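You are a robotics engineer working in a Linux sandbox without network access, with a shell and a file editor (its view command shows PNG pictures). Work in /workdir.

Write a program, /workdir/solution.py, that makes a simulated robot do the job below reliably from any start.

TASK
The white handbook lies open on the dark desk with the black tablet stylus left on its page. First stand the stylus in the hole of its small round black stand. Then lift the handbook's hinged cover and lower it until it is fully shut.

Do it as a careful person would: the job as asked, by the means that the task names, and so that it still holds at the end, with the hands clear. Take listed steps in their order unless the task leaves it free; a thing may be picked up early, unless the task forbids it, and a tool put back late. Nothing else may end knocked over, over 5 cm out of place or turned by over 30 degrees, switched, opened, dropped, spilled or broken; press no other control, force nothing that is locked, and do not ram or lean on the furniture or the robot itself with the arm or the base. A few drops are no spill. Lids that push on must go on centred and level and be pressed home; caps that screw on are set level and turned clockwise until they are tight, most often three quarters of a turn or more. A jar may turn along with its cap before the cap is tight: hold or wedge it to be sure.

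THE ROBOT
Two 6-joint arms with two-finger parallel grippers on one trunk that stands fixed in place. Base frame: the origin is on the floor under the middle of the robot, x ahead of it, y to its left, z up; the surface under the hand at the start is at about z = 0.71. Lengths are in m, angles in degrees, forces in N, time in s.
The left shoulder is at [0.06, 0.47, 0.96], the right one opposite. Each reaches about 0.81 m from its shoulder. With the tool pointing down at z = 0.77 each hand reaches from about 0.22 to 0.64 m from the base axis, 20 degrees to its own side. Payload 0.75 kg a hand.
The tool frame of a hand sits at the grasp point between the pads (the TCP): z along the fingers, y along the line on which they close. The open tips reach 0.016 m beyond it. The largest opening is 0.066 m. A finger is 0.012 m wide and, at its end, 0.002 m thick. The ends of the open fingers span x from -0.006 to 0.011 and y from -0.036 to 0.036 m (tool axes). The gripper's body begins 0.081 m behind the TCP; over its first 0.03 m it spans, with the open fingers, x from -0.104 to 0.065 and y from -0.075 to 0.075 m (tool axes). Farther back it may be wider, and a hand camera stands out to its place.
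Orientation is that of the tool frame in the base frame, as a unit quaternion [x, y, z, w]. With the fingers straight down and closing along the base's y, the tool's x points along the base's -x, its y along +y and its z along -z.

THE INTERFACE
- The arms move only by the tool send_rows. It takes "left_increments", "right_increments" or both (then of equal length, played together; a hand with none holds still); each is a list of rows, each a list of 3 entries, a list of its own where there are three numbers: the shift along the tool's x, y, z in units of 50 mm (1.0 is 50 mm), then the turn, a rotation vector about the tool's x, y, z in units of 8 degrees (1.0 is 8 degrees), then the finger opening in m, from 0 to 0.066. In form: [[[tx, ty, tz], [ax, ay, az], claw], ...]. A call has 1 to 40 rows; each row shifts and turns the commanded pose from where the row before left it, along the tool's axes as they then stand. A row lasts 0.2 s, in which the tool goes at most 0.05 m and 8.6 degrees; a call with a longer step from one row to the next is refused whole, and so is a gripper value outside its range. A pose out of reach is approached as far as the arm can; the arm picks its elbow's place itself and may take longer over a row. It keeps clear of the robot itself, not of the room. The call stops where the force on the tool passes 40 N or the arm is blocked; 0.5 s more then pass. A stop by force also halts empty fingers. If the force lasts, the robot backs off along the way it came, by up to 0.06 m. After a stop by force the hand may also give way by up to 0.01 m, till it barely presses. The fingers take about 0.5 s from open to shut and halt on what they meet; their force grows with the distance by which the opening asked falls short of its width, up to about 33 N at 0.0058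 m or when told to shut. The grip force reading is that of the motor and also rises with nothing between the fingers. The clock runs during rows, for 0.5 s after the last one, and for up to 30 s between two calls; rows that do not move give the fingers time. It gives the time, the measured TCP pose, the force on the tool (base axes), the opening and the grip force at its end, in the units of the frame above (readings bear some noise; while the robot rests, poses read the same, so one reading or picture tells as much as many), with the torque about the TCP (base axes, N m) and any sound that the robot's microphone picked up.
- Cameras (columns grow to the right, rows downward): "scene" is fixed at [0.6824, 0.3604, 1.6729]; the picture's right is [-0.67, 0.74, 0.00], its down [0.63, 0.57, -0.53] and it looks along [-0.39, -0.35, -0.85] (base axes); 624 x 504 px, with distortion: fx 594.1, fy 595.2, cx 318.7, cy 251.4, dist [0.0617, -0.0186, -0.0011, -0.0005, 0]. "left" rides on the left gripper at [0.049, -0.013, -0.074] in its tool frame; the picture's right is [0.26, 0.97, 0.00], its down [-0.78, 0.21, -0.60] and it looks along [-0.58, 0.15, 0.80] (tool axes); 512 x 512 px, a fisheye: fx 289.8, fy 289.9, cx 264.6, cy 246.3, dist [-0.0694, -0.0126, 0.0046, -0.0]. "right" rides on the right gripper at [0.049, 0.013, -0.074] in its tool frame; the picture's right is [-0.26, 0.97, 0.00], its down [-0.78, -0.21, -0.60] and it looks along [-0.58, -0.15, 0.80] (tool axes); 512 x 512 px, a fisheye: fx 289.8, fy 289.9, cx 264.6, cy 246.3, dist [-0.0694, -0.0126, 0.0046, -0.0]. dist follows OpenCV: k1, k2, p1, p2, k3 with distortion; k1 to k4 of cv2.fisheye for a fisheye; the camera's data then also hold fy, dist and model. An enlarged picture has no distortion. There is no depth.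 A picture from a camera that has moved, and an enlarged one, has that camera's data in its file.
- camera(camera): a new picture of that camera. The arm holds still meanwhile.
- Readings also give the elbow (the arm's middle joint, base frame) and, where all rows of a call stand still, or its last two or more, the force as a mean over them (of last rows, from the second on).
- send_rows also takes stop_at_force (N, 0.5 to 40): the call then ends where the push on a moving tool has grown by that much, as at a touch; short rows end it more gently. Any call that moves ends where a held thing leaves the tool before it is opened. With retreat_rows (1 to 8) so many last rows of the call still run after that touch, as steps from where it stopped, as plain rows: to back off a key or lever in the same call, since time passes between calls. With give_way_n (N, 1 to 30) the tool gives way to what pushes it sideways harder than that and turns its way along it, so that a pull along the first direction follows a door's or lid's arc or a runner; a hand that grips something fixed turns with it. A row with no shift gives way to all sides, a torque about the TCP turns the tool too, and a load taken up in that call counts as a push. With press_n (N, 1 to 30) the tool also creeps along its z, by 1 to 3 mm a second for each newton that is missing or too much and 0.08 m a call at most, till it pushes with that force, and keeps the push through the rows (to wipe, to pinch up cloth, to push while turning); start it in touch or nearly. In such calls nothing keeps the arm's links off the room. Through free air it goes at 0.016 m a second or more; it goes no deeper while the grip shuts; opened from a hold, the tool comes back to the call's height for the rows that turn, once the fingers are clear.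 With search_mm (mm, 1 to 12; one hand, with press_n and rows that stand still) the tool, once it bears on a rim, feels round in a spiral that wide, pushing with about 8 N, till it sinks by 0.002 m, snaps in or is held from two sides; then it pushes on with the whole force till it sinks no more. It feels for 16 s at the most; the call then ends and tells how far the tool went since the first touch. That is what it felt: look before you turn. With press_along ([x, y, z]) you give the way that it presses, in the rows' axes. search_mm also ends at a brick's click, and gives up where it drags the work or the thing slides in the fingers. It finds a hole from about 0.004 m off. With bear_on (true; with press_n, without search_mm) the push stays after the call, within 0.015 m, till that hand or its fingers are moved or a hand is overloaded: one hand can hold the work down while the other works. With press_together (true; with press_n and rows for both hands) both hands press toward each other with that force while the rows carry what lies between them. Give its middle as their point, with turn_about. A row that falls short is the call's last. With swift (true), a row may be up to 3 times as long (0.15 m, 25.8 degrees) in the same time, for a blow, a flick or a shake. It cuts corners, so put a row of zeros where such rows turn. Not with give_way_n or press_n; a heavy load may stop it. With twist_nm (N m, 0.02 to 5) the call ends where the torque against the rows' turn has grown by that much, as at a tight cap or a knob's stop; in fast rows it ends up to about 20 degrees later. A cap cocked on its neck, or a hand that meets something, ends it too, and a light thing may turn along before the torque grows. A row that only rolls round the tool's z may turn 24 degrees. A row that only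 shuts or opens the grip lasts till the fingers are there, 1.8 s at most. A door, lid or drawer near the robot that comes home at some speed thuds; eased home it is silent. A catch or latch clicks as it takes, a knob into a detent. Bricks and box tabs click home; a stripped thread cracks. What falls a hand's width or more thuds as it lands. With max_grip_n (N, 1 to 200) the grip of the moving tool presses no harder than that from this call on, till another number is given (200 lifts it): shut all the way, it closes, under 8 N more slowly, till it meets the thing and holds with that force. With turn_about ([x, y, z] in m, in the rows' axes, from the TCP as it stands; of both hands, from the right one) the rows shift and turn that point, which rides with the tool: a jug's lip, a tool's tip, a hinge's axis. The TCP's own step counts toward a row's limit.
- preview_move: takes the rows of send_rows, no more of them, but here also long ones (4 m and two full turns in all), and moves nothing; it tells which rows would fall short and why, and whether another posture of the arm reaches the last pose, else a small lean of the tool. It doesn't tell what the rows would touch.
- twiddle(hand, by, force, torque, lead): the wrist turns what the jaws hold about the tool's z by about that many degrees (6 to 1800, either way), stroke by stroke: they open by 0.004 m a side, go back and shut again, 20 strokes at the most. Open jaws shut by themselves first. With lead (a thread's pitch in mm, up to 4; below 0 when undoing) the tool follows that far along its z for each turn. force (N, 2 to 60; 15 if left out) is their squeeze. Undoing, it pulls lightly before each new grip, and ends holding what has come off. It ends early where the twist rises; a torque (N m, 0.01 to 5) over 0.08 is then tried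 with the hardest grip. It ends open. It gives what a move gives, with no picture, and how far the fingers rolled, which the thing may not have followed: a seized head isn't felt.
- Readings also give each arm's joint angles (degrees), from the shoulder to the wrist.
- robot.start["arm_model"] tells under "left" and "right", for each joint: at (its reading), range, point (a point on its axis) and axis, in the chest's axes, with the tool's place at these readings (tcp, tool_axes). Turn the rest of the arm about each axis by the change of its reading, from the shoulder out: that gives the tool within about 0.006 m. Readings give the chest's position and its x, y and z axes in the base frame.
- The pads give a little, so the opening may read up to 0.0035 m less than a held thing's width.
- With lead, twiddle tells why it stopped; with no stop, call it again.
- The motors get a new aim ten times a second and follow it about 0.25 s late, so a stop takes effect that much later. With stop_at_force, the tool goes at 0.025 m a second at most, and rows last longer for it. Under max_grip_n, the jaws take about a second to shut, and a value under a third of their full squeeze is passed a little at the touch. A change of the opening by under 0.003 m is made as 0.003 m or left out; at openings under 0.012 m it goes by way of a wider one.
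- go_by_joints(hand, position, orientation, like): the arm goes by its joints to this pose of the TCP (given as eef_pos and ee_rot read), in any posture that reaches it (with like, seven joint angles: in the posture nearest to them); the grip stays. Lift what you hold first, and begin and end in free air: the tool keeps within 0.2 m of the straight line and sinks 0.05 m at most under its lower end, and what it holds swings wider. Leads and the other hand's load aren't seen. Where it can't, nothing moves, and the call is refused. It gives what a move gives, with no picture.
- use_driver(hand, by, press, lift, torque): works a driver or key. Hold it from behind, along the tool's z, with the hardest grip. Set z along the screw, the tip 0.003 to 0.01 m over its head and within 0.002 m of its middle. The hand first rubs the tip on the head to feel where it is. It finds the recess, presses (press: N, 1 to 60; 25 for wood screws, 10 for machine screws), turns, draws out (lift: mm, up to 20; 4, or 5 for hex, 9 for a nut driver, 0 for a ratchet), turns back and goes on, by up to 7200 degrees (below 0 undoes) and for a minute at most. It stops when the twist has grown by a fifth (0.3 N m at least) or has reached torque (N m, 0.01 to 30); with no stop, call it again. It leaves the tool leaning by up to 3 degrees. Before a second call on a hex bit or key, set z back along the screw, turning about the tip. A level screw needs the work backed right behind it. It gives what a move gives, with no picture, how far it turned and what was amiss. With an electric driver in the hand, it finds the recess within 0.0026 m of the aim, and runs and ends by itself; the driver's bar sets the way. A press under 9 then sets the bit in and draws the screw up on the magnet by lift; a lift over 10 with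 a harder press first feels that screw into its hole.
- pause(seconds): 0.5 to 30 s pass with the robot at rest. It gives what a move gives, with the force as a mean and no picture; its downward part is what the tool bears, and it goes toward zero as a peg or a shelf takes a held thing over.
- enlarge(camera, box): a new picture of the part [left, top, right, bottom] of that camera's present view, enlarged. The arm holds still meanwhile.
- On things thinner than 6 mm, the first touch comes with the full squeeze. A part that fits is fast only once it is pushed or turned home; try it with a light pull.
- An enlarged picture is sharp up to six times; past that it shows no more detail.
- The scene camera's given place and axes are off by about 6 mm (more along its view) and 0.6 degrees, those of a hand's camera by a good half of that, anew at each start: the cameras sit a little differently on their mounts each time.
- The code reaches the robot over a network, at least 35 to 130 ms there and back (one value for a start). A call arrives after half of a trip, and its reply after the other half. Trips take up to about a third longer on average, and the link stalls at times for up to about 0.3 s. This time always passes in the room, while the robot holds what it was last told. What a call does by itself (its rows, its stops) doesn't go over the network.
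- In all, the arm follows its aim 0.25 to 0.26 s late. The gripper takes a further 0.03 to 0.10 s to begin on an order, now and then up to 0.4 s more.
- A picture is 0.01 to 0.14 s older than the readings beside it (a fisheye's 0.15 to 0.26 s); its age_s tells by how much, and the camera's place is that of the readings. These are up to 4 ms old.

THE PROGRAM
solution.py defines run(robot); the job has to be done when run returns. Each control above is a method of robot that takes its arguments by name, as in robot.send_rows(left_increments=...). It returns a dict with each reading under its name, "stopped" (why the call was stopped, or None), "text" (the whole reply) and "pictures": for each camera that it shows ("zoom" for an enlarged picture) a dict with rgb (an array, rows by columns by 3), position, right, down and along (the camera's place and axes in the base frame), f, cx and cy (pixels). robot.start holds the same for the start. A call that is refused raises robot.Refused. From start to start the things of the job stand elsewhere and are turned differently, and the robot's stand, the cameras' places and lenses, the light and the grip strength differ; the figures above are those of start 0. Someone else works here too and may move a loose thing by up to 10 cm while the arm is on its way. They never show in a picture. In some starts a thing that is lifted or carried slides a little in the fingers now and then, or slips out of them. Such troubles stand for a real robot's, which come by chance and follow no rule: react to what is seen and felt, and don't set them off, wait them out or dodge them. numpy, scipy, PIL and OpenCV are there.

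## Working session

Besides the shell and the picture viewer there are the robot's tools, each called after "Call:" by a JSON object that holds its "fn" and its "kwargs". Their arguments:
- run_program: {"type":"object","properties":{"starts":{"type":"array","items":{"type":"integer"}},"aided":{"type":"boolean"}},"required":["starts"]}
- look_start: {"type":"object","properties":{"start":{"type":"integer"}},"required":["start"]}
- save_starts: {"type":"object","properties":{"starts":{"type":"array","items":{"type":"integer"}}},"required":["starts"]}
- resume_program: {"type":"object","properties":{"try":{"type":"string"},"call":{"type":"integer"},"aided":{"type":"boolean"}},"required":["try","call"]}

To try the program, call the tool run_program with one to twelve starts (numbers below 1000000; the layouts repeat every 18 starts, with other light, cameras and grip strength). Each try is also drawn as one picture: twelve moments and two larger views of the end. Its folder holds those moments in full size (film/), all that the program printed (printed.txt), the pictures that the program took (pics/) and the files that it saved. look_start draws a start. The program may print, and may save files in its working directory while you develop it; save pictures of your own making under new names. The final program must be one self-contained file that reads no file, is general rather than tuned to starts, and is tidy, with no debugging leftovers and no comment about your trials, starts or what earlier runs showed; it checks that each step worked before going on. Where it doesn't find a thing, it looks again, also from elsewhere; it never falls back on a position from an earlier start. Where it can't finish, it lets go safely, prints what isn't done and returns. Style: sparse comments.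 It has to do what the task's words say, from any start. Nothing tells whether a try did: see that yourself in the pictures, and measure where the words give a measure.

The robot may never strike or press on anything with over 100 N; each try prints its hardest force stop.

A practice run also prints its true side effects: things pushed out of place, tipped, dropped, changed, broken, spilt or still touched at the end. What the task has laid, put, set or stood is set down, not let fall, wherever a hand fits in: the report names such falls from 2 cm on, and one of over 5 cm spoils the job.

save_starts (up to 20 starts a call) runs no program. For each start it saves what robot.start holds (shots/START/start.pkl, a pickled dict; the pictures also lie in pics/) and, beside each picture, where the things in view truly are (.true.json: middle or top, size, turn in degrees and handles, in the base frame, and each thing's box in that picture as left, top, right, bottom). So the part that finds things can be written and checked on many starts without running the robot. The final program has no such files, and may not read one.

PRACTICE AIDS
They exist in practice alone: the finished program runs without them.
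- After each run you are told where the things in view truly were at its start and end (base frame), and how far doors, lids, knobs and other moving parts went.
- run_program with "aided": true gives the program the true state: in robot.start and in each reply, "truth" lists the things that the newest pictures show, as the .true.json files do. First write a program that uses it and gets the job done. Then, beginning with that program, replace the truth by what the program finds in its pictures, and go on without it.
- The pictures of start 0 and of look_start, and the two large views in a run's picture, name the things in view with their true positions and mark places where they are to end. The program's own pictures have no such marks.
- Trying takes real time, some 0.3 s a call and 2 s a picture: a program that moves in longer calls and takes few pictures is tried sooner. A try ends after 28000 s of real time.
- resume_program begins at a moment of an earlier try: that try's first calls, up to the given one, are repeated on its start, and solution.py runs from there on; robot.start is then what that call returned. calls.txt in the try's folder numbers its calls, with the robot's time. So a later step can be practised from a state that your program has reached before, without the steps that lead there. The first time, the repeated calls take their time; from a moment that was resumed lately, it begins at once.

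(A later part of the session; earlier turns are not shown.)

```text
truly, at the start (base frame, m): stylus middle [0.394, 0.013, 0.73], turned -90.0 degrees; pen stand middle [0.307, -0.194, 0.723], turned -151.0 degrees; handbook cover middle [0.44, 0.269, 0.744], turned to 170.0 degrees (shut 0.0, open 170.0); handbook middle [0.44, 0.05, 0.717], turned -90.0 degrees; low d piano key middle [0.625, -0.095, 0.734], turned to -0.0 degrees (shut 0.0, open 4.0); low c piano key middle [0.626, -0.072, 0.734], turned to -0.0 degrees (shut 0.0, open 4.0); low e piano key middle [0.633, -0.117, 0.734], turned to -0.0 degrees (shut 0.0, open 4.0); low f piano key middle [0.635, -0.135, 0.734], turned to -0.0 degrees (shut 0.0, open 4.0); low g piano key middle [0.634, -0.158, 0.734], turned to -0.0 degrees (shut 0.0, open 4.0); low c sharp piano key middle [0.648, -0.081, 0.739], turned to -0.0 degrees (shut 0.0, open 4.0); low a piano key middle [0.637, -0.18, 0.734], turned to -0.0 degrees (shut 0.0, open 4.0); low d sharp piano key middle [0.651, -0.102, 0.739], turned to -0.0 degrees (shut 0.0, open 4.0); felt cleaning block middle [0.61, 0.25, 0.726], turned -78.0 degrees; low f sharp piano key middle [0.657, -0.144, 0.739], turned to -0.0 degrees (shut 0.0, open 4.0); low b piano key middle [0.645, -0.201, 0.734], turned to -0.0 degrees (shut 0.0, open 4.0)
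truly, at the end (base frame, m): stylus middle [0.296, -0.195, 0.79], turned -152.0 degrees; pen stand middle [0.304, -0.195, 0.723], turned -152.0 degrees; handbook cover middle [0.44, 0.049, 0.725], turned to -0.0 degrees (shut 0.0, open 170.0); handbook middle [0.44, 0.05, 0.717], turned -90.0 degrees; felt cleaning block middle [0.61, 0.25, 0.726], turned -78.0 degrees; test button middle [0.632, 0.385, 0.746], slid to -0.0 (shut 0.0, open 0.002)
truly, parts that move: handbook cover turns from 0 (shut) to 170 (open) degrees: 170 at the start, -0 to 170 on the way, -0 at the end; low d piano key turns from 0 (shut) to 4 (open) degrees: -0 at the start, -0 to -0 on the way, -0 at the end; low c piano key turns from 0 (shut) to 4 (open) degrees: -0 at the start, -0 to -0 on the way, -0 at the end; low e piano key turns from 0 (shut) to 4 (open) degrees: -0 at the start, -0 to -0 on the way, -0 at the end; low f piano key turns from 0 (shut) to 4 (open) degrees: -0 at the start, -0 to -0 on the way, -0 at the end; low g piano key turns from 0 (shut) to 4 (open) degrees: -0 at the start, -0 to -0 on the way, -0 at the end; low c sharp piano key turns from 0 (shut) to 4 (open) degrees: -0 at the start, -0 to -0 on the way, -0 at the end; low a piano key turns from 0 (shut) to 4 (open) degrees: -0 at the start, -0 to -0 on the way, -0 at the end

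start 308: the program ran to its end; ended at 278 s after 206 calls; force stops 0; side effects: none; picture: runs/033_start308/film.png
truly, at the start (base frame, m): stylus middle [0.344, -0.038, 0.73], turned -90.0 degrees; pen stand middle [0.49, -0.245, 0.723], turned -159.0 degrees; handbook cover middle [0.39, 0.219, 0.744], turned to 170.0 degrees (shut 0.0, open 170.0); handbook middle [0.39, 0.0, 0.717], turned -90.0 degrees; low c piano key middle [0.576, -0.122, 0.734], turned to -0.0 degrees (shut 0.0, open 4.0); low d piano key middle [0.575, -0.145, 0.734], turned to -0.0 degrees (shut 0.0, open 4.0); low e piano key middle [0.583, -0.167, 0.734], turned to -0.0 degrees (shut 0.0, open 4.0); low c sharp piano key middle [0.598, -0.131, 0.739], turned to -0.0 degrees (shut 0.0, open 4.0); low f piano key middle [0.585, -0.185, 0.734], turned to -0.0 degrees (shut 0.0, open 4.0); low d sharp piano key middle [0.601, -0.152, 0.739], turned to -0.0 degrees (shut 0.0, open 4.0); low g piano key middle [0.584, -0.208, 0.734], turned to -0.0 degrees (shut 0.0, open 4.0); low a piano key middle [0.587, -0.23, 0.734], turned to -0.0 degrees (shut 0.0, open 4.0); low f sharp piano key middle [0.607, -0.194, 0.739], turned to -0.0 degrees (shut 0.0, open 4.0); low g sharp piano key middle [0.61, -0.215, 0.739], turned to -0.0 degrees (shut 0.0, open 4.0); low b piano key middle [0.595, -0.252, 0.734], turned to -0.0 degrees (shut 0.0, open 4.0); low a sharp piano key middle [0.613, -0.237, 0.739], turned to -0.0 degrees (shut 0.0, open 4.0)
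truly, at the end (base frame, m): stylus middle [0.493, -0.247, 0.79], turned -166.0 degrees; pen stand middle [0.49, -0.244, 0.723], turned -160.0 degrees; handbook cover middle [0.39, -0.001, 0.725], turned to -0.0 degrees (shut 0.0, open 170.0); felt cleaning block middle [0.56, 0.2, 0.726], turned -78.0 degrees; test button middle [0.582, 0.335, 0.746], slid to -0.0 (shut 0.0, open 0.002); low g piano key middle [0.584, -0.208, 0.734], turned to -0.0 degrees (shut 0.0, open 4.0); low a piano key middle [0.587, -0.23, 0.734], turned to -0.0 degrees (shut 0.0, open 4.0); handbook middle [0.39, 0.0, 0.717], turned -90.0 degrees; low f piano key middle [0.585, -0.185, 0.734], turned to -0.0 degrees (shut 0.0, open 4.0); low b piano key middle [0.595, -0.252, 0.734], turned to -0.0 degrees (shut 0.0, open 4.0); low e piano key middle [0.583, -0.167, 0.734], turned to -0.0 degrees (shut 0.0, open 4.0); low d piano key middle [0.575, -0.145, 0.734], turned to -0.0 degrees (shut 0.0, open 4.0); high c piano key middle [0.598, -0.27, 0.734], turned to -0.0 degrees (shut 0.0, open 4.0); high d piano key middle [0.596, -0.293, 0.734], turned to -0.0 degrees (shut 0.0, open 4.0); cord tester middle [0.6, 0.335, 0.726], turned -90.0 degrees; low g sharp piano key middle [0.61, -0.215, 0.739], turned to -0.0 degrees (shut 0.0, open 4.0)
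truly, parts that move: handbook cover turns from 0 (shut) to 170 (open) degrees: 170 at the start, -0 to 170 on the way, -0 at the end; low c piano key turns from 0 (shut) to 4 (open) degrees: -0 at the start, -0 to -0 on the way, -0 at the end; low d piano key turns from 0 (shut) to 4 (open) degrees: -0 at the start, -0 to -0 on the way, -0 at the end; low e piano key turns from 0 (shut) to 4 (open) degrees: -0 at the start, -0 to -0 on the way, -0 at the end; low c sharp piano key turns from 0 (shut) to 4 (open) degrees: -0 at the start, -0 to -0 on the way, -0 at the end; low f piano key turns from 0 (shut) to 4 (open) degrees: -0 at the start, -0 to -0 on the way, -0 at the end; low d sharp piano key turns from 0 (shut) to 4 (open) degrees: -0 at the start, -0 to -0 on the way, -0 at the end; low g piano key turns from 0 (shut) to 4 (open) degrees: -0 at the start, -0 to -0 on the way, -0 at the end

start 309: the program ran to its end; ended at 276 s after 207 calls; force stops 0; side effects: none; picture: runs/033_start309/film.png
truly, at the start (base frame, m): stylus middle [0.294, -0.038, 0.73], turned -90.0 degrees; pen stand middle [0.371, -0.263, 0.723], turned -116.0 degrees; handbook cover middle [0.34, 0.219, 0.744], turned to 170.0 degrees (shut 0.0, open 170.0); handbook middle [0.34, 0.0, 0.717], turned -90.0 degrees; low d piano key middle [0.525, -0.145, 0.734], turned to -0.0 degrees (shut 0.0, open 4.0); low c piano key middle [0.526, -0.122, 0.734], turned to -0.0 degrees (shut 0.0, open 4.0); low e piano key middle [0.533, -0.167, 0.734], turned to -0.0 degrees (shut 0.0, open 4.0); low c sharp piano key middle [0.548, -0.131, 0.739], turned to -0.0 degrees (shut 0.0, open 4.0); low f piano key middle [0.535, -0.185, 0.734], turned to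 -0.0 degrees (shut 0.0, open 4.0); low d sharp piano key middle [0.551, -0.152, 0.739], turned to -0.0 degrees (shut 0.0, open 4.0); low g piano key middle [0.534, -0.208, 0.734], turned to -0.0 degrees (shut 0.0, open 4.0); low a piano key middle [0.537, -0.23, 0.734], turned to -0.0 degrees (shut 0.0, open 4.0); low f sharp piano key middle [0.557, -0.194, 0.739], turned to -0.0 degrees (shut 0.0, open 4.0); low g sharp piano key middle [0.56, -0.215, 0.739], turned to -0.0 degrees (shut 0.0, open 4.0); low b piano key middle [0.545, -0.252, 0.734], turned to -0.0 degrees (shut 0.0, open 4.0); low a sharp piano key middle [0.563, -0.237, 0.739], turned to -0.0 degrees (shut 0.0, open 4.0)
truly, at the end (base frame, m): stylus middle [0.369, -0.269, 0.79], turned -166.0 degrees; pen stand middle [0.371, -0.264, 0.723], turned -116.0 degrees; handbook cover middle [0.34, -0.001, 0.725], turned to -0.0 degrees (shut 0.0, open 170.0); felt cleaning block middle [0.51, 0.2, 0.726], turned -78.0 degrees; test button middle [0.532, 0.335, 0.746], slid to -0.0 (shut 0.0, open 0.002); low g piano key middle [0.534, -0.208, 0.734], turned to -0.0 degrees (shut 0.0, open 4.0); low a piano key middle [0.537, -0.23, 0.734], turned to -0.0 degrees (shut 0.0, open 4.0); cord tester middle [0.55, 0.335, 0.726], turned -90.0 degrees; low f piano key middle [0.535, -0.185, 0.734], turned to -0.0 degrees (shut 0.0, open 4.0); low b piano key middle [0.545, -0.252, 0.734], turned to -0.0 degrees (shut 0.0, open 4.0); low e piano key middle [0.533, -0.167, 0.734], turned to -0.0 degrees (shut 0.0, open 4.0); low d piano key middle [0.525, -0.145, 0.734], turned to -0.0 degrees (shut 0.0, open 4.0); high c piano key middle [0.548, -0.27, 0.734], turned to -0.0 degrees (shut 0.0, open 4.0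); high d piano key middle [0.546, -0.293, 0.734], turned to -0.0 degrees (shut 0.0, open 4.0); low g sharp piano key middle [0.56, -0.215, 0.739], turned to -0.0 degrees (shut 0.0, open 4.0); low f sharp piano key middle [0.557, -0.194, 0.739], turned to -0.0 degrees (shut 0.0, open 4.0)
truly, parts that move: handbook cover turns from 0 (shut) to 170 (open) degrees: 170 at the start, -0 to 170 on the way, -0 at the end; low d piano key turns from 0 (shut) to 4 (open) degrees: -0 at the start, -0 to -0 on the way, -0 at the end; low c piano key turns from 0 (shut) to 4 (open) degrees: -0 at the start, -0 to -0 on the way, -0 at the end; low e piano key turns from 0 (shut) to 4 (open) degrees: -0 at the start, -0 to -0 on the way, -0 at the end; low c sharp piano key turns from 0 (shut) to 4 (open) degrees: -0 at the start, -0 to -0 on the way, -0 at the end; low f piano key turns from 0 (shut) to 4 (open) degrees: -0 at the start, -0 to -0 on the way, -0 at the end; low d sharp piano key turns from 0 (shut) to 4 (open) degrees: -0 at the start, -0 to -0 on the way, -0 at the end; low g piano key turns from 0 (shut) to 4 (open) degrees: -0 at the start, -0 to -0 on the way, -0 at the end

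start 310: the program ran to its end; ended at 317 s after 226 calls; force stops 0; side effects: none; picture: runs/033_start310/film.png
truly, at the start (base frame, m): stylus middle [0.344, 0.013, 0.73], turned -90.0 degrees; pen stand middle [0.435, -0.194, 0.723], turned -57.0 degrees; handbook cover middle [0.39, 0.269, 0.744], turned to 170.0 degrees (shut 0.0, open 170.0); handbook middle [0.39, 0.05, 0.717], turned -90.0 degrees; low d piano key middle [0.575, -0.095, 0.734], turned to -0.0 degrees (shut 0.0, open 4.0); low c piano key middle [0.576, -0.072, 0.734], turned to -0.0 degrees (shut 0.0, open 4.0); low e piano key middle [0.583, -0.117, 0.734], turned to -0.0 degrees (shut 0.0, open 4.0); low f piano key middle [0.585, -0.135, 0.734], turned to -0.0 degrees (shut 0.0, open 4.0); low g piano key middle [0.584, -0.158, 0.734], turned to -0.0 degrees (shut 0.0, open 4.0); low c sharp piano key middle [0.598, -0.081, 0.739], turned to -0.0 degrees (shut 0.0, open 4.0); low d sharp piano key middle [0.601, -0.102, 0.739], turned to -0.0 degrees (shut 0.0, open 4.0); low a piano key middle [0.587, -0.18, 0.734], turned to -0.0 degrees (shut 0.0, open 4.0); low f sharp piano key middle [0.607, -0.144, 0.739], turned to -0.0 degrees (shut 0.0, open 4.0); low b piano key middle [0.595, -0.201, 0.734], turned to -0.0 degrees (shut 0.0, open 4.0); low g sharp piano key middle [0.61, -0.165, 0.739], turned to -0.0 degrees (shut 0.0, open 4.0); low a sharp piano key middle [0.614, -0.186, 0.739], turned to -0.0 degrees (shut 0.0, open 4.0)
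truly, at the end (base frame, m): stylus middle [0.435, -0.197, 0.79], turned -176.0 degrees; pen stand middle [0.436, -0.194, 0.723], turned -58.0 degrees; handbook cover middle [0.39, 0.048, 0.725], turned to -0.0 degrees (shut 0.0, open 170.0); handbook middle [0.39, 0.049, 0.717], turned -90.0 degrees; felt cleaning block middle [0.56, 0.25, 0.726], turned -78.0 degrees; low a piano key middle [0.587, -0.18, 0.734], turned to -0.0 degrees (shut 0.0, open 4.0); low g piano key middle [0.584, -0.158, 0.734], turned to -0.0 degrees (shut 0.0, open 4.0); high d piano key middle [0.596, -0.243, 0.734], turned to -0.0 degrees (shut 0.0, open 4.0); low b piano key middle [0.595, -0.201, 0.734], turned to -0.0 degrees (shut 0.0, open 4.0); high c piano key middle [0.598, -0.22, 0.734], turned to -0.0 degrees (shut 0.0, open 4.0); low f piano key middle [0.585, -0.135, 0.734], turned to -0.0 degrees (shut 0.0, open 4.0); high e piano key middle [0.604, -0.265, 0.734], turned to -0.0 degrees (shut 0.0, open 4.0); low e piano key middle [0.583, -0.117, 0.734], turned to -0.0 degrees (shut 0.0, open 4.0); high f piano key middle [0.607, -0.283, 0.734], turned to -0.0 degrees (shut 0.0, open 4.0); low d piano key middle [0.575, -0.095, 0.734], turned to -0.0 degrees (shut 0.0, open 4.0); high g piano key middle [0.606, -0.307, 0.734], turned to -0.0 degrees (shut 0.0, open 4.0)
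truly, parts that move: handbook cover turns from 0 (shut) to 170 (open) degrees: 170 at the start, -0 to 170 on the way, -0 at the end; low d piano key turns from 0 (shut) to 4 (open) degrees: -0 at the start, -0 to -0 on the way, -0 at the end; low c piano key turns from 0 (shut) to 4 (open) degrees: -0 at the start, -0 to -0 on the way, -0 at the end; low e piano key turns from 0 (shut) to 4 (open) degrees: -0 at the start, -0 to -0 on the way, -0 at the end; low f piano key turns from 0 (shut) to 4 (open) degrees: -0 at the start, -0 to -0 on the way, -0 at the end; low g piano key turns from 0 (shut) to 4 (open) degrees: -0 at the start, -0 to -0 on the way, -0 at the end; low c sharp piano key turns from 0 (shut) to 4 (open) degrees: -0 at the start, -0 to -0 on the way, -0 at the end; low d sharp piano key turns from 0 (shut) to 4 (open) degrees: -0 at the start, -0 to -0 on the way, -0 at the end

start 311: the program ran to its end; ended at 251 s after 195 calls; force stops 0; side effects: none; picture: runs/033_start311/film.png
truly, at the start (base frame, m): stylus middle [0.344, -0.038, 0.73], turned -90.0 degrees; pen stand middle [0.466, -0.202, 0.723], turned -152.0 degrees; handbook cover middle [0.39, 0.219, 0.744], turned to 170.0 degrees (shut 0.0, open 170.0); handbook middle [0.39, 0.0, 0.717], turned -90.0 degrees; low c piano key middle [0.576, -0.122, 0.734], turned to -0.0 degrees (shut 0.0, open 4.0); low d piano key middle [0.575, -0.145, 0.734], turned to -0.0 degrees (shut 0.0, open 4.0); low e piano key middle [0.583, -0.167, 0.734], turned to -0.0 degrees (shut 0.0, open 4.0); low c sharp piano key middle [0.598, -0.131, 0.739], turned to -0.0 degrees (shut 0.0, open 4.0); low f piano key middle [0.585, -0.185, 0.734], turned to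 -0.0 degrees (shut 0.0, open 4.0); low d sharp piano key middle [0.601, -0.152, 0.739], turned to -0.0 degrees (shut 0.0, open 4.0); felt cleaning block middle [0.56, 0.2, 0.726], turned -78.0 degrees; low g piano key middle [0.584, -0.208, 0.734], turned to -0.0 degrees (shut 0.0, open 4.0); low a piano key middle [0.587, -0.23, 0.734], turned to -0.0 degrees (shut 0.0, open 4.0); low f sharp piano key middle [0.607, -0.194, 0.739], turned to -0.0 degrees (shut 0.0, open 4.0); low g sharp piano key middle [0.61, -0.215, 0.739], turned to -0.0 degrees (shut 0.0, open 4.0); low b piano key middle [0.595, -0.252, 0.734], turned to -0.0 degrees (shut 0.0, open 4.0)
truly, at the end (base frame, m): stylus middle [0.463, -0.205, 0.79], turned -153.0 degrees; pen stand middle [0.465, -0.201, 0.723], turned -152.0 degrees; handbook cover middle [0.39, -0.001, 0.725], turned to -0.0 degrees (shut 0.0, open 170.0); felt cleaning block middle [0.56, 0.2, 0.726], turned -78.0 degrees; test button middle [0.582, 0.335, 0.746], slid to -0.0 (shut 0.0, open 0.002); low a piano key middle [0.587, -0.23, 0.734], turned to -0.0 degrees (shut 0.0, open 4.0); low g piano key middle [0.584, -0.208, 0.734], turned to -0.0 degrees (shut 0.0, open 4.0); low b piano key middle [0.595, -0.252, 0.734], turned to -0.0 degrees (shut 0.0, open 4.0); handbook middle [0.39, 0.0, 0.717], turned -90.0 degrees; low f piano key middle [0.585, -0.185, 0.734], turned to -0.0 degrees (shut 0.0, open 4.0); high c piano key middle [0.598, -0.27, 0.734], turned to -0.0 degrees (shut 0.0, open 4.0); high d piano key middle [0.596, -0.293, 0.734], turned to -0.0 degrees (shut 0.0, open 4.0); low e piano key middle [0.583, -0.167, 0.734], turned to -0.0 degrees (shut 0.0, open 4.0); low d piano key middle [0.575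, -0.145, 0.734], turned to -0.0 degrees (shut 0.0, open 4.0); low g sharp piano key middle [0.61, -0.215, 0.739], turned to -0.0 degrees (shut 0.0, open 4.0); low a sharp piano key middle [0.613, -0.237, 0.739], turned to -0.0 degrees (shut 0.0, open 4.0)
truly, parts that move: handbook cover turns from 0 (shut) to 170 (open) degrees: 170 at the start, -0 to 170 on the way, -0 at the end; low c piano key turns from 0 (shut) to 4 (open) degrees: -0 at the start, -0 to -0 on the way, -0 at the end; low d piano key turns from 0 (shut) to 4 (open) degrees: -0 at the start, -0 to -0 on the way, -0 at the end; low e piano key turns from 0 (shut) to 4 (open) degrees: -0 at the start, -0 to -0 on the way, -0 at the end; low c sharp piano key turns from 0 (shut) to 4 (open) degrees: -0 at the start, -0 to -0 on the way, -0 at the end; low f piano key turns from 0 (shut) to 4 (open) degrees: -0 at the start, -0 to -0 on the way, -0 at the end; low d sharp piano key turns from 0 (shut) to 4 (open) degrees: -0 at the start, -0 to -0 on the way, -0 at the end; low g piano key turns from 0 (shut) to 4 (open) degrees: -0 at the start, -0 to -0 on the way, -0 at the end
```

Call:
{"fn": "run_program", "kwargs": {"starts": [312,313,314,315,316,317,4001,5002,6003,7004,8005,9009]}}

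```text
start 312: the program ran to its end; ended at 363 s after 261 calls; force stops 0; side effects: none; picture: runs/034_start312/film.png
truly, at the start (base frame, m): stylus middle [0.344, -0.038, 0.73], turned -90.0 degrees; pen stand middle [0.398, -0.293, 0.723], turned 10.0 degrees; handbook cover middle [0.39, 0.219, 0.744], turned to 170.0 degrees (shut 0.0, open 170.0); handbook middle [0.39, 0.0, 0.717], turned -90.0 degrees; felt cleaning block middle [0.56, 0.2, 0.726], turned -78.0 degrees; test button middle [0.582, 0.335, 0.746], slid to -0.0 (shut 0.0, open 0.002)
truly, at the end (base frame, m): stylus middle [0.396, -0.296, 0.79], turned -151.0 degrees; pen stand middle [0.397, -0.293, 0.723], turned 10.0 degrees; handbook cover middle [0.388, -0.003, 0.725], turned to -0.0 degrees (shut 0.0, open 170.0); felt cleaning block middle [0.56, 0.2, 0.726], turned -78.0 degrees; test button middle [0.582, 0.335, 0.746], slid to -0.0 (shut 0.0, open 0.002); low g piano key middle [0.584, -0.208, 0.734], turned to -0.0 degrees (shut 0.0, open 4.0); handbook middle [0.388, -0.002, 0.717], turned -90.0 degrees; low a piano key middle [0.587, -0.23, 0.734], turned to -0.0 degrees (shut 0.0, open 4.0); low f piano key middle [0.585, -0.185, 0.734], turned to -0.0 degrees (shut 0.0, open 4.0); low d piano key middle [0.575, -0.145, 0.734], turned to -0.0 degrees (shut 0.0, open 4.0); low e piano key middle [0.583, -0.167, 0.734], turned to -0.0 degrees (shut 0.0, open 4.0); low b piano key middle [0.595, -0.252, 0.734], turned to -0.0 degrees (shut 0.0, open 4.0); cord tester middle [0.6, 0.335, 0.726], turned -90.0 degrees; high c piano key middle [0.598, -0.27, 0.734], turned to -0.0 degrees (shut 0.0, open 4.0); low c piano key middle [0.576,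 -0.122, 0.734], turned to -0.0 degrees (shut 0.0, open 4.0); high d piano key middle [0.596, -0.293, 0.734], turned to -0.0 degrees (shut 0.0, open 4.0)
truly, parts that move: handbook cover turns from 0 (shut) to 170 (open) degrees: 170 at the start, -0 to 170 on the way, -0 at the end; test button slides from 0 (shut) to 2 (open) mm: -0 at the start, -0 to -0 on the way, -0 at the end; ctrl key slides from 0 (shut) to 2 (open) mm: -0 at the start, -0 to -0 on the way, -0 at the end; low c piano key turns from 0 (shut) to 4 (open) degrees: -0 at the start, -0 to -0 on the way, -0 at the end; shift key slides from 0 (shut) to 2 (open) mm: -0 at the start, -0 to -0 on the way, -0 at the end; caps key slides from 0 (shut) to 2 (open) mm: -0 at the start, -0 to -0 on the way, -0 at the end; low d piano key turns from 0 (shut) to 4 (open) degrees: -0 at the start, -0 to -0 on the way, -0 at the end; low c sharp piano key turns from 0 (shut) to 4 (open) degrees: -0 at the start, -0 to -0 on the way, -0 at the end

start 313: the program ran to its end; ended at 275 s after 204 calls; force stops 0; side effects: none; picture: runs/034_start313/film.png
truly, at the start (base frame, m): stylus middle [0.294, -0.038, 0.73], turned -90.0 degrees; pen stand middle [0.241, -0.258, 0.723], turned 82.0 degrees; handbook cover middle [0.34, 0.219, 0.744], turned to 170.0 degrees (shut 0.0, open 170.0); handbook middle [0.34, 0.0, 0.717], turned -90.0 degrees; felt cleaning block middle [0.51, 0.2, 0.726], turned -78.0 degrees; test button middle [0.532, 0.335, 0.746], slid to -0.0 (shut 0.0, open 0.002); low c piano key middle [0.526, -0.122, 0.734], turned to -0.0 degrees (shut 0.0, open 4.0); low d piano key middle [0.525, -0.145, 0.734], turned to -0.0 degrees (shut 0.0, open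 4.0)
truly, at the end (base frame, m): stylus middle [0.243, -0.263, 0.79], turned -109.0 degrees; pen stand middle [0.241, -0.257, 0.723], turned 81.0 degrees; handbook cover middle [0.34, -0.001, 0.725], turned to -0.0 degrees (shut 0.0, open 170.0); test button middle [0.532, 0.335, 0.746], slid to -0.0 (shut 0.0, open 0.002); felt cleaning block middle [0.51, 0.2, 0.726], turned -78.0 degrees; low g piano key middle [0.534, -0.208, 0.734], turned to -0.0 degrees (shut 0.0, open 4.0); low a piano key middle [0.537, -0.23, 0.734], turned to -0.0 degrees (shut 0.0, open 4.0); low f piano key middle [0.535, -0.185, 0.734], turned to -0.0 degrees (shut 0.0, open 4.0); low b piano key middle [0.545, -0.252, 0.734], turned to -0.0 degrees (shut 0.0, open 4.0); low e piano key middle [0.533, -0.167, 0.734], turned to -0.0 degrees (shut 0.0, open 4.0); low d piano key middle [0.525, -0.145, 0.734], turned to -0.0 degrees (shut 0.0, open 4.0); cord tester middle [0.55, 0.335, 0.726], turned -90.0 degrees; high c piano key middle [0.548, -0.27, 0.734], turned to -0.0 degrees (shut 0.0, open 4.0); high d piano key middle [0.546, -0.293, 0.734], turned to -0.0 degrees (shut 0.0, open 4.0); low g sharp piano key middle [0.56, -0.215, 0.739], turned to -0.0 degrees (shut 0.0, open 4.0); low f sharp piano key middle [0.557, -0.194, 0.739], turned to -0.0 degrees (shut 0.0, open 4.0)
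truly, parts that move: handbook cover turns from 0 (shut) to 170 (open) degrees: 170 at the start, -0 to 170 on the way, -0 at the end; test button slides from 0 (shut) to 2 (open) mm: -0 at the start, -0 to -0 on the way, -0 at the end; low c piano key turns from 0 (shut) to 4 (open) degrees: -0 at the start, -0 to -0 on the way, -0 at the end; low d piano key turns from 0 (shut) to 4 (open) degrees: -0 at the start, -0 to -0 on the way, -0 at the end; ctrl key slides from 0 (shut) to 2 (open) mm: -0 at the start, -0 to -0 on the way, -0 at the end; fn key slides from 0 (shut) to 2 (open) mm: -0 at the start, -0 to -0 on the way, -0 at the end; shift key slides from 0 (shut) to 2 (open) mm: -0 at the start, -0 to -0 on the way, -0 at the end; low c sharp piano key turns from 0 (shut) to 4 (open) degrees: -0 at the start, -0 to -0 on the way, -0 at the end

start 314: the program ran to its end; ended at 254 s after 179 calls; force stops 0; side effects: none; picture: runs/034_start314/film.png
truly, at the start (base frame, m): stylus middle [0.344, -0.038, 0.73], turned -90.0 degrees; pen stand middle [0.428, -0.183, 0.723], turned 30.0 degrees; handbook cover middle [0.39, 0.219, 0.744], turned to 170.0 degrees (shut 0.0, open 170.0); handbook middle [0.39, 0.0, 0.717], turned -90.0 degrees; low c piano key middle [0.576, -0.122, 0.734], turned to -0.0 degrees (shut 0.0, open 4.0); low d piano key middle [0.575, -0.145, 0.734], turned to -0.0 degrees (shut 0.0, open 4.0); low e piano key middle [0.583, -0.167, 0.734], turned to -0.0 degrees (shut 0.0, open 4.0); low c sharp piano key middle [0.598, -0.131, 0.739], turned to -0.0 degrees (shut 0.0, open 4.0); low f piano key middle [0.585, -0.185, 0.734], turned to -0.0 degrees (shut 0.0, open 4.0); low d sharp piano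 key middle [0.601, -0.152, 0.739], turned to -0.0 degrees (shut 0.0, open 4.0); low g piano key middle [0.584, -0.208, 0.734], turned to -0.0 degrees (shut 0.0, open 4.0); low a piano key middle [0.587, -0.23, 0.734], turned to -0.0 degrees (shut 0.0, open 4.0); low f sharp piano key middle [0.607, -0.194, 0.739], turned to -0.0 degrees (shut 0.0, open 4.0); low g sharp piano key middle [0.61, -0.215, 0.739], turned to -0.0 degrees (shut 0.0, open 4.0); felt cleaning block middle [0.56, 0.2, 0.726], turned -78.0 degrees; low b piano key middle [0.595, -0.252, 0.734], turned to -0.0 degrees (shut 0.0, open 4.0)
truly, at the end (base frame, m): stylus middle [0.421, -0.18, 0.79], turned -151.0 degrees; pen stand middle [0.428, -0.183, 0.723], turned 28.0 degrees; handbook cover middle [0.39, 0.005, 0.725], turned to -0.0 degrees (shut 0.0, open 170.0); felt cleaning block middle [0.56, 0.2, 0.726], turned -78.0 degrees; test button middle [0.582, 0.335, 0.746], slid to -0.0 (shut 0.0, open 0.002); handbook middle [0.39, 0.006, 0.717], turned -92.0 degrees; low g piano key middle [0.584, -0.208, 0.734], turned to -0.0 degrees (shut 0.0, open 4.0); low a piano key middle [0.587, -0.23, 0.734], turned to -0.0 degrees (shut 0.0, open 4.0); low f piano key middle [0.585, -0.185, 0.734], turned to -0.0 degrees (shut 0.0, open 4.0); cord tester middle [0.6, 0.335, 0.726], turned -90.0 degrees; low d piano key middle [0.575, -0.145, 0.734], turned to -0.0 degrees (shut 0.0, open 4.0); low e piano key middle [0.583, -0.167, 0.734], turned to -0.0 degrees (shut 0.0, open 4.0); low b piano key middle [0.595, -0.252, 0.734], turned to -0.0 degrees (shut 0.0, open 4.0); high c piano key middle [0.598, -0.27, 0.734], turned to -0.0 degrees (shut 0.0, open 4.0); high d piano key middle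 [0.596, -0.293, 0.734], turned to -0.0 degrees (shut 0.0, open 4.0); low c piano key middle [0.576, -0.122, 0.734], turned to -0.0 degrees (shut 0.0, open 4.0)
truly, parts that move: handbook cover turns from 0 (shut) to 170 (open) degrees: 170 at the start, -0 to 170 on the way, -0 at the end; low c piano key turns from 0 (shut) to 4 (open) degrees: -0 at the start, -0 to -0 on the way, -0 at the end; low d piano key turns from 0 (shut) to 4 (open) degrees: -0 at the start, -0 to -0 on the way, -0 at the end; low e piano key turns from 0 (shut) to 4 (open) degrees: -0 at the start, -0 to -0 on the way, -0 at the end; low c sharp piano key turns from 0 (shut) to 4 (open) degrees: -0 at the start, -0 to -0 on the way, -0 at the end; low f piano key turns from 0 (shut) to 4 (open) degrees: -0 at the start, -0 to -0 on the way, -0 at the end; low d sharp piano key turns from 0 (shut) to 4 (open) degrees: -0 at the start, -0 to -0 on the way, -0 at the end; low g piano key turns from 0 (shut) to 4 (open) degrees: -0 at the start, -0 to -0 on the way, -0 at the end

start 315: the program ran to its end; ended at 265 s after 204 calls; force stops 0; side effects: none; picture: runs/034_start315/film.png
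truly, at the start (base frame, m): stylus middle [0.294, -0.038, 0.73], turned -90.0 degrees; pen stand middle [0.243, -0.171, 0.723], turned -89.0 degrees; handbook cover middle [0.34, 0.219, 0.744], turned to 170.0 degrees (shut 0.0, open 170.0); handbook middle [0.34, 0.0, 0.717], turned -90.0 degrees; low c piano key middle [0.526, -0.122, 0.734], turned to -0.0 degrees (shut 0.0, open 4.0); low d piano key middle [0.525, -0.145, 0.734], turned to -0.0 degrees (shut 0.0, open 4.0); low c sharp piano key middle [0.548, -0.131, 0.739], turned to -0.0 degrees (shut 0.0, open 4.0); low e piano key middle [0.533, -0.167, 0.734], turned to -0.0 degrees (shut 0.0, open 4.0); low d sharp piano key middle [0.551, -0.152, 0.739], turned to -0.0 degrees (shut 0.0, open 4.0); low f piano key middle [0.535, -0.185, 0.734], turned to -0.0 degrees (shut 0.0, open 4.0); low g piano key middle [0.534, -0.208, 0.734], turned to -0.0 degrees (shut 0.0, open 4.0); low f sharp piano key middle [0.557, -0.194, 0.739], turned to -0.0 degrees (shut 0.0, open 4.0); low a piano key middle [0.537, -0.23, 0.734], turned to -0.0 degrees (shut 0.0, open 4.0); low g sharp piano key middle [0.56, -0.215, 0.739], turned to -0.0 degrees (shut 0.0, open 4.0); low b piano key middle [0.545, -0.252, 0.734], turned to -0.0 degrees (shut 0.0, open 4.0); low a sharp piano key middle [0.563, -0.237, 0.739], turned to -0.0 degrees (shut 0.0, open 4.0)
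truly, at the end (base frame, m): stylus middle [0.239, -0.165, 0.79], turned -110.0 degrees; pen stand middle [0.24, -0.171, 0.723], turned -88.0 degrees; handbook cover middle [0.34, -0.001, 0.725], turned to -0.0 degrees (shut 0.0, open 170.0); felt cleaning block middle [0.51, 0.2, 0.726], turned -78.0 degrees; test button middle [0.532, 0.335, 0.746], slid to -0.0 (shut 0.0, open 0.002); low a piano key middle [0.537, -0.23, 0.734], turned to -0.0 degrees (shut 0.0, open 4.0); low g piano key middle [0.534, -0.208, 0.734], turned to -0.0 degrees (shut 0.0, open 4.0); low b piano key middle [0.545, -0.252, 0.734], turned to -0.0 degrees (shut 0.0, open 4.0); high c piano key middle [0.548, -0.27, 0.734], turned to -0.0 degrees (shut 0.0, open 4.0); high d piano key middle [0.546, -0.293, 0.734], turned to -0.0 degrees (shut 0.0, open 4.0); low f piano key middle [0.535, -0.185, 0.734], turned to -0.0 degrees (shut 0.0, open 4.0); low e piano key middle [0.533, -0.167, 0.734], turned to -0.0 degrees (shut 0.0, open 4.0); low a sharp piano key middle [0.563, -0.237, 0.739], turned to -0.0 degrees (shut 0.0, open 4.0); low g sharp piano key middle [0.56, -0.215, 0.739], turned to -0.0 degrees (shut 0.0, open 4.0); high e piano key middle [0.554, -0.315, 0.734], turned to -0.0 degrees (shut 0.0, open 4.0); low f sharp piano key middle [0.557, -0.194, 0.739], turned to -0.0 degrees (shut 0.0, open 4.0)
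truly, parts that move: handbook cover turns from 0 (shut) to 170 (open) degrees: 170 at the start, -0 to 170 on the way, -0 at the end; low c piano key turns from 0 (shut) to 4 (open) degrees: -0 at the start, -0 to -0 on the way, -0 at the end; low d piano key turns from 0 (shut) to 4 (open) degrees: -0 at the start, -0 to -0 on the way, -0 at the end; low c sharp piano key turns from 0 (shut) to 4 (open) degrees: -0 at the start, -0 to -0 on the way, -0 at the end; low e piano key turns from 0 (shut) to 4 (open) degrees: -0 at the start, -0 to -0 on the way, -0 at the end; low d sharp piano key turns from 0 (shut) to 4 (open) degrees: -0 at the start, -0 to -0 on the way, -0 at the end; low f piano key turns from 0 (shut) to 4 (open) degrees: -0 at the start, -0 to -0 on the way, -0 at the end; low g piano key turns from 0 (shut) to 4 (open) degrees: -0 at the start, -0 to -0 on the way, -0 at the end

start 316: the program ran to its end; ended at 262 s after 206 calls; force stops 0; side effects: none; picture: runs/034_start316/film.png
truly, at the start (base frame, m): stylus middle [0.294, 0.013, 0.73], turned -90.0 degrees; pen stand middle [0.416, -0.138, 0.723], turned -44.0 degrees; handbook cover middle [0.34, 0.269, 0.744], turned to 170.0 degrees (shut 0.0, open 170.0); handbook middle [0.34, 0.05, 0.717], turned -90.0 degrees; low c piano key middle [0.526, -0.072, 0.734], turned to -0.0 degrees (shut 0.0, open 4.0); low d piano key middle [0.525, -0.095, 0.734], turned to -0.0 degrees (shut 0.0, open 4.0); low e piano key middle [0.533, -0.117, 0.734], turned to -0.0 degrees (shut 0.0, open 4.0); low c sharp piano key middle [0.548, -0.081, 0.739], turned to -0.0 degrees (shut 0.0, open 4.0); low f piano key middle [0.535, -0.135, 0.734], turned to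 -0.0 degrees (shut 0.0, open 4.0); low d sharp piano key middle [0.551, -0.102, 0.739], turned to -0.0 degrees (shut 0.0, open 4.0); low g piano key middle [0.534, -0.158, 0.734], turned to -0.0 degrees (shut 0.0, open 4.0); low f sharp piano key middle [0.557, -0.144, 0.739], turned to -0.0 degrees (shut 0.0, open 4.0); low a piano key middle [0.537, -0.18, 0.734], turned to -0.0 degrees (shut 0.0, open 4.0); low g sharp piano key middle [0.56, -0.165, 0.739], turned to -0.0 degrees (shut 0.0, open 4.0); low b piano key middle [0.545, -0.201, 0.734], turned to -0.0 degrees (shut 0.0, open 4.0); low a sharp piano key middle [0.564, -0.186, 0.739], turned to -0.0 degrees (shut 0.0, open 4.0)
truly, at the end (base frame, m): stylus middle [0.417, -0.141, 0.79], turned -170.0 degrees; pen stand middle [0.416, -0.136, 0.723], turned -44.0 degrees; handbook cover middle [0.34, 0.053, 0.725], turned to -0.0 degrees (shut 0.0, open 170.0); felt cleaning block middle [0.51, 0.25, 0.726], turned -78.0 degrees; handbook middle [0.34, 0.054, 0.717], turned -91.0 degrees; test button middle [0.532, 0.385, 0.746], slid to -0.0 (shut 0.0, open 0.002); high d piano key middle [0.546, -0.243, 0.734], turned to -0.0 degrees (shut 0.0, open 4.0); high c piano key middle [0.548, -0.22, 0.734], turned to -0.0 degrees (shut 0.0, open 4.0); low a piano key middle [0.537, -0.18, 0.734], turned to -0.0 degrees (shut 0.0, open 4.0); low b piano key middle [0.545, -0.201, 0.734], turned to -0.0 degrees (shut 0.0, open 4.0); high e piano key middle [0.554, -0.265, 0.734], turned to -0.0 degrees (shut 0.0, open 4.0); high f piano key middle [0.557, -0.283, 0.734], turned to -0.0 degrees (shut 0.0, open 4.0); low g piano key middle [0.534, -0.158, 0.734], turned to -0.0 degrees (shut 0.0, open 4.0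); high g piano key middle [0.556, -0.307, 0.734], turned to -0.0 degrees (shut 0.0, open 4.0); high c sharp piano key middle [0.57, -0.229, 0.739], turned to -0.0 degrees (shut 0.0, open 4.0); high d sharp piano key middle [0.573, -0.25, 0.739], turned to -0.0 degrees (shut 0.0, open 4.0)
truly, parts that move: handbook cover turns from 0 (shut) to 170 (open) degrees: 170 at the start, -0 to 170 on the way, -0 at the end; low c piano key turns from 0 (shut) to 4 (open) degrees: -0 at the start, -0 to -0 on the way, -0 at the end; low d piano key turns from 0 (shut) to 4 (open) degrees: -0 at the start, -0 to -0 on the way, -0 at the end; low e piano key turns from 0 (shut) to 4 (open) degrees: -0 at the start, -0 to -0 on the way, -0 at the end; low c sharp piano key turns from 0 (shut) to 4 (open) degrees: -0 at the start, -0 to -0 on the way, -0 at the end; low f piano key turns from 0 (shut) to 4 (open) degrees: -0 at the start, -0 to -0 on the way, -0 at the end; low d sharp piano key turns from 0 (shut) to 4 (open) degrees: -0 at the start, -0 to -0 on the way, -0 at the end; low g piano key turns from 0 (shut) to 4 (open) degrees: -0 at the start, -0 to -0 on the way, -0 at the end

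start 317: the program ran to its end; ended at 262 s after 208 calls; force stops 0; side effects: none; picture: runs/034_start317/film.png
truly, at the start (base frame, m): stylus middle [0.344, -0.038, 0.73], turned -90.0 degrees; pen stand middle [0.489, -0.175, 0.723], turned -69.0 degrees; handbook cover middle [0.39, 0.219, 0.744], turned to 170.0 degrees (shut 0.0, open 170.0); handbook middle [0.39, 0.0, 0.717], turned -90.0 degrees; low c piano key middle [0.576, -0.122, 0.734], turned to -0.0 degrees (shut 0.0, open 4.0); low d piano key middle [0.575, -0.145, 0.734], turned to -0.0 degrees (shut 0.0, open 4.0); low e piano key middle [0.583, -0.167, 0.734], turned to -0.0 degrees (shut 0.0, open 4.0); low c sharp piano key middle [0.598, -0.131, 0.739], turned to -0.0 degrees (shut 0.0, open 4.0); low f piano key middle [0.585, -0.185, 0.734], turned to -0.0 degrees (shut 0.0, open 4.0); low d sharp piano key middle [0.601, -0.152, 0.739], turned to -0.0 degrees (shut 0.0, open 4.0); low g piano key middle [0.584, -0.208, 0.734], turned to -0.0 degrees (shut 0.0, open 4.0); low a piano key middle [0.587, -0.23, 0.734], turned to -0.0 degrees (shut 0.0, open 4.0); low f sharp piano key middle [0.607, -0.194, 0.739], turned to -0.0 degrees (shut 0.0, open 4.0); felt cleaning block middle [0.56, 0.2, 0.726], turned -78.0 degrees; low g sharp piano key middle [0.61, -0.215, 0.739], turned to -0.0 degrees (shut 0.0, open 4.0); low b piano key middle [0.595, -0.252, 0.734], turned to -0.0 degrees (shut 0.0, open 4.0)
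truly, at the end (base frame, m): stylus middle [0.492, -0.183, 0.79], turned -177.0 degrees; pen stand middle [0.489, -0.175, 0.723], turned -69.0 degrees; handbook cover middle [0.39, -0.001, 0.725], turned to -0.0 degrees (shut 0.0, open 170.0); felt cleaning block middle [0.56, 0.2, 0.726], turned -78.0 degrees; test button middle [0.582, 0.335, 0.746], slid to -0.0 (shut 0.0, open 0.002); low g piano key middle [0.584, -0.208, 0.734], turned to -0.0 degrees (shut 0.0, open 4.0); low a piano key middle [0.587, -0.23, 0.734], turned to -0.0 degrees (shut 0.0, open 4.0); low f piano key middle [0.585, -0.185, 0.734], turned to -0.0 degrees (shut 0.0, open 4.0); low b piano key middle [0.595, -0.252, 0.734], turned to -0.0 degrees (shut 0.0, open 4.0); low e piano key middle [0.583, -0.167, 0.734], turned to -0.0 degrees (shut 0.0, open 4.0); low d piano key middle [0.575, -0.145, 0.734], turned to -0.0 degrees (shut 0.0, open 4.0); high c piano key middle [0.598, -0.27, 0.734], turned to -0.0 degrees (shut 0.0, open 4.0); handbook middle [0.39, 0.0, 0.717], turned -90.0 degrees; high d piano key middle [0.596, -0.293, 0.734], turned to -0.0 degrees (shut 0.0, open 4.0); cord tester middle [0.6, 0.335, 0.726], turned -90.0 degrees; low g sharp piano key middle [0.61, -0.215, 0.739], turned to -0.0 degrees (shut 0.0, open 4.0)
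truly, parts that move: handbook cover turns from 0 (shut) to 170 (open) degrees: 170 at the start, -0 to 170 on the way, -0 at the end; low c piano key turns from 0 (shut) to 4 (open) degrees: -0 at the start, -0 to -0 on the way, -0 at the end; low d piano key turns from 0 (shut) to 4 (open) degrees: -0 at the start, -0 to -0 on the way, -0 at the end; low e piano key turns from 0 (shut) to 4 (open) degrees: -0 at the start, -0 to -0 on the way, -0 at the end; low c sharp piano key turns from 0 (shut) to 4 (open) degrees: -0 at the start, -0 to -0 on the way, -0 at the end; low f piano key turns from 0 (shut) to 4 (open) degrees: -0 at the start, -0 to -0 on the way, -0 at the end; low d sharp piano key turns from 0 (shut) to 4 (open) degrees: -0 at the start, -0 to -0 on the way, -0 at the end; low g piano key turns from 0 (shut) to 4 (open) degrees: -0 at the start, -0 to -0 on the way, -0 at the end

start 4001: the program ran to its end; ended at 244 s after 183 calls; force stops 0; side effects: none; picture: runs/034_start4001/film.png
truly, at the start (base frame, m): stylus middle [0.344, -0.038, 0.73], turned -90.0 degrees; pen stand middle [0.466, -0.202, 0.723], turned -152.0 degrees; handbook cover middle [0.39, 0.219, 0.744], turned to 170.0 degrees (shut 0.0, open 170.0); handbook middle [0.39, 0.0, 0.717], turned -90.0 degrees; low d piano key middle [0.575, -0.145, 0.734], turned to -0.0 degrees (shut 0.0, open 4.0); low c piano key middle [0.576, -0.122, 0.734], turned to -0.0 degrees (shut 0.0, open 4.0); low e piano key middle [0.583, -0.167, 0.734], turned to -0.0 degrees (shut 0.0, open 4.0); felt cleaning block middle [0.56, 0.2, 0.726], turned -78.0 degrees; low f piano key middle [0.585, -0.185, 0.734], turned to -0.0 degrees (shut 0.0, open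 4.0); low c sharp piano key middle [0.598, -0.131, 0.739], turned to -0.0 degrees (shut 0.0, open 4.0); low g piano key middle [0.584, -0.208, 0.734], turned to -0.0 degrees (shut 0.0, open 4.0); low d sharp piano key middle [0.601, -0.152, 0.739], turned to -0.0 degrees (shut 0.0, open 4.0); low a piano key middle [0.587, -0.23, 0.734], turned to -0.0 degrees (shut 0.0, open 4.0); low f sharp piano key middle [0.607, -0.194, 0.739], turned to -0.0 degrees (shut 0.0, open 4.0); low g sharp piano key middle [0.61, -0.215, 0.739], turned to -0.0 degrees (shut 0.0, open 4.0); low b piano key middle [0.595, -0.252, 0.734], turned to -0.0 degrees (shut 0.0, open 4.0)
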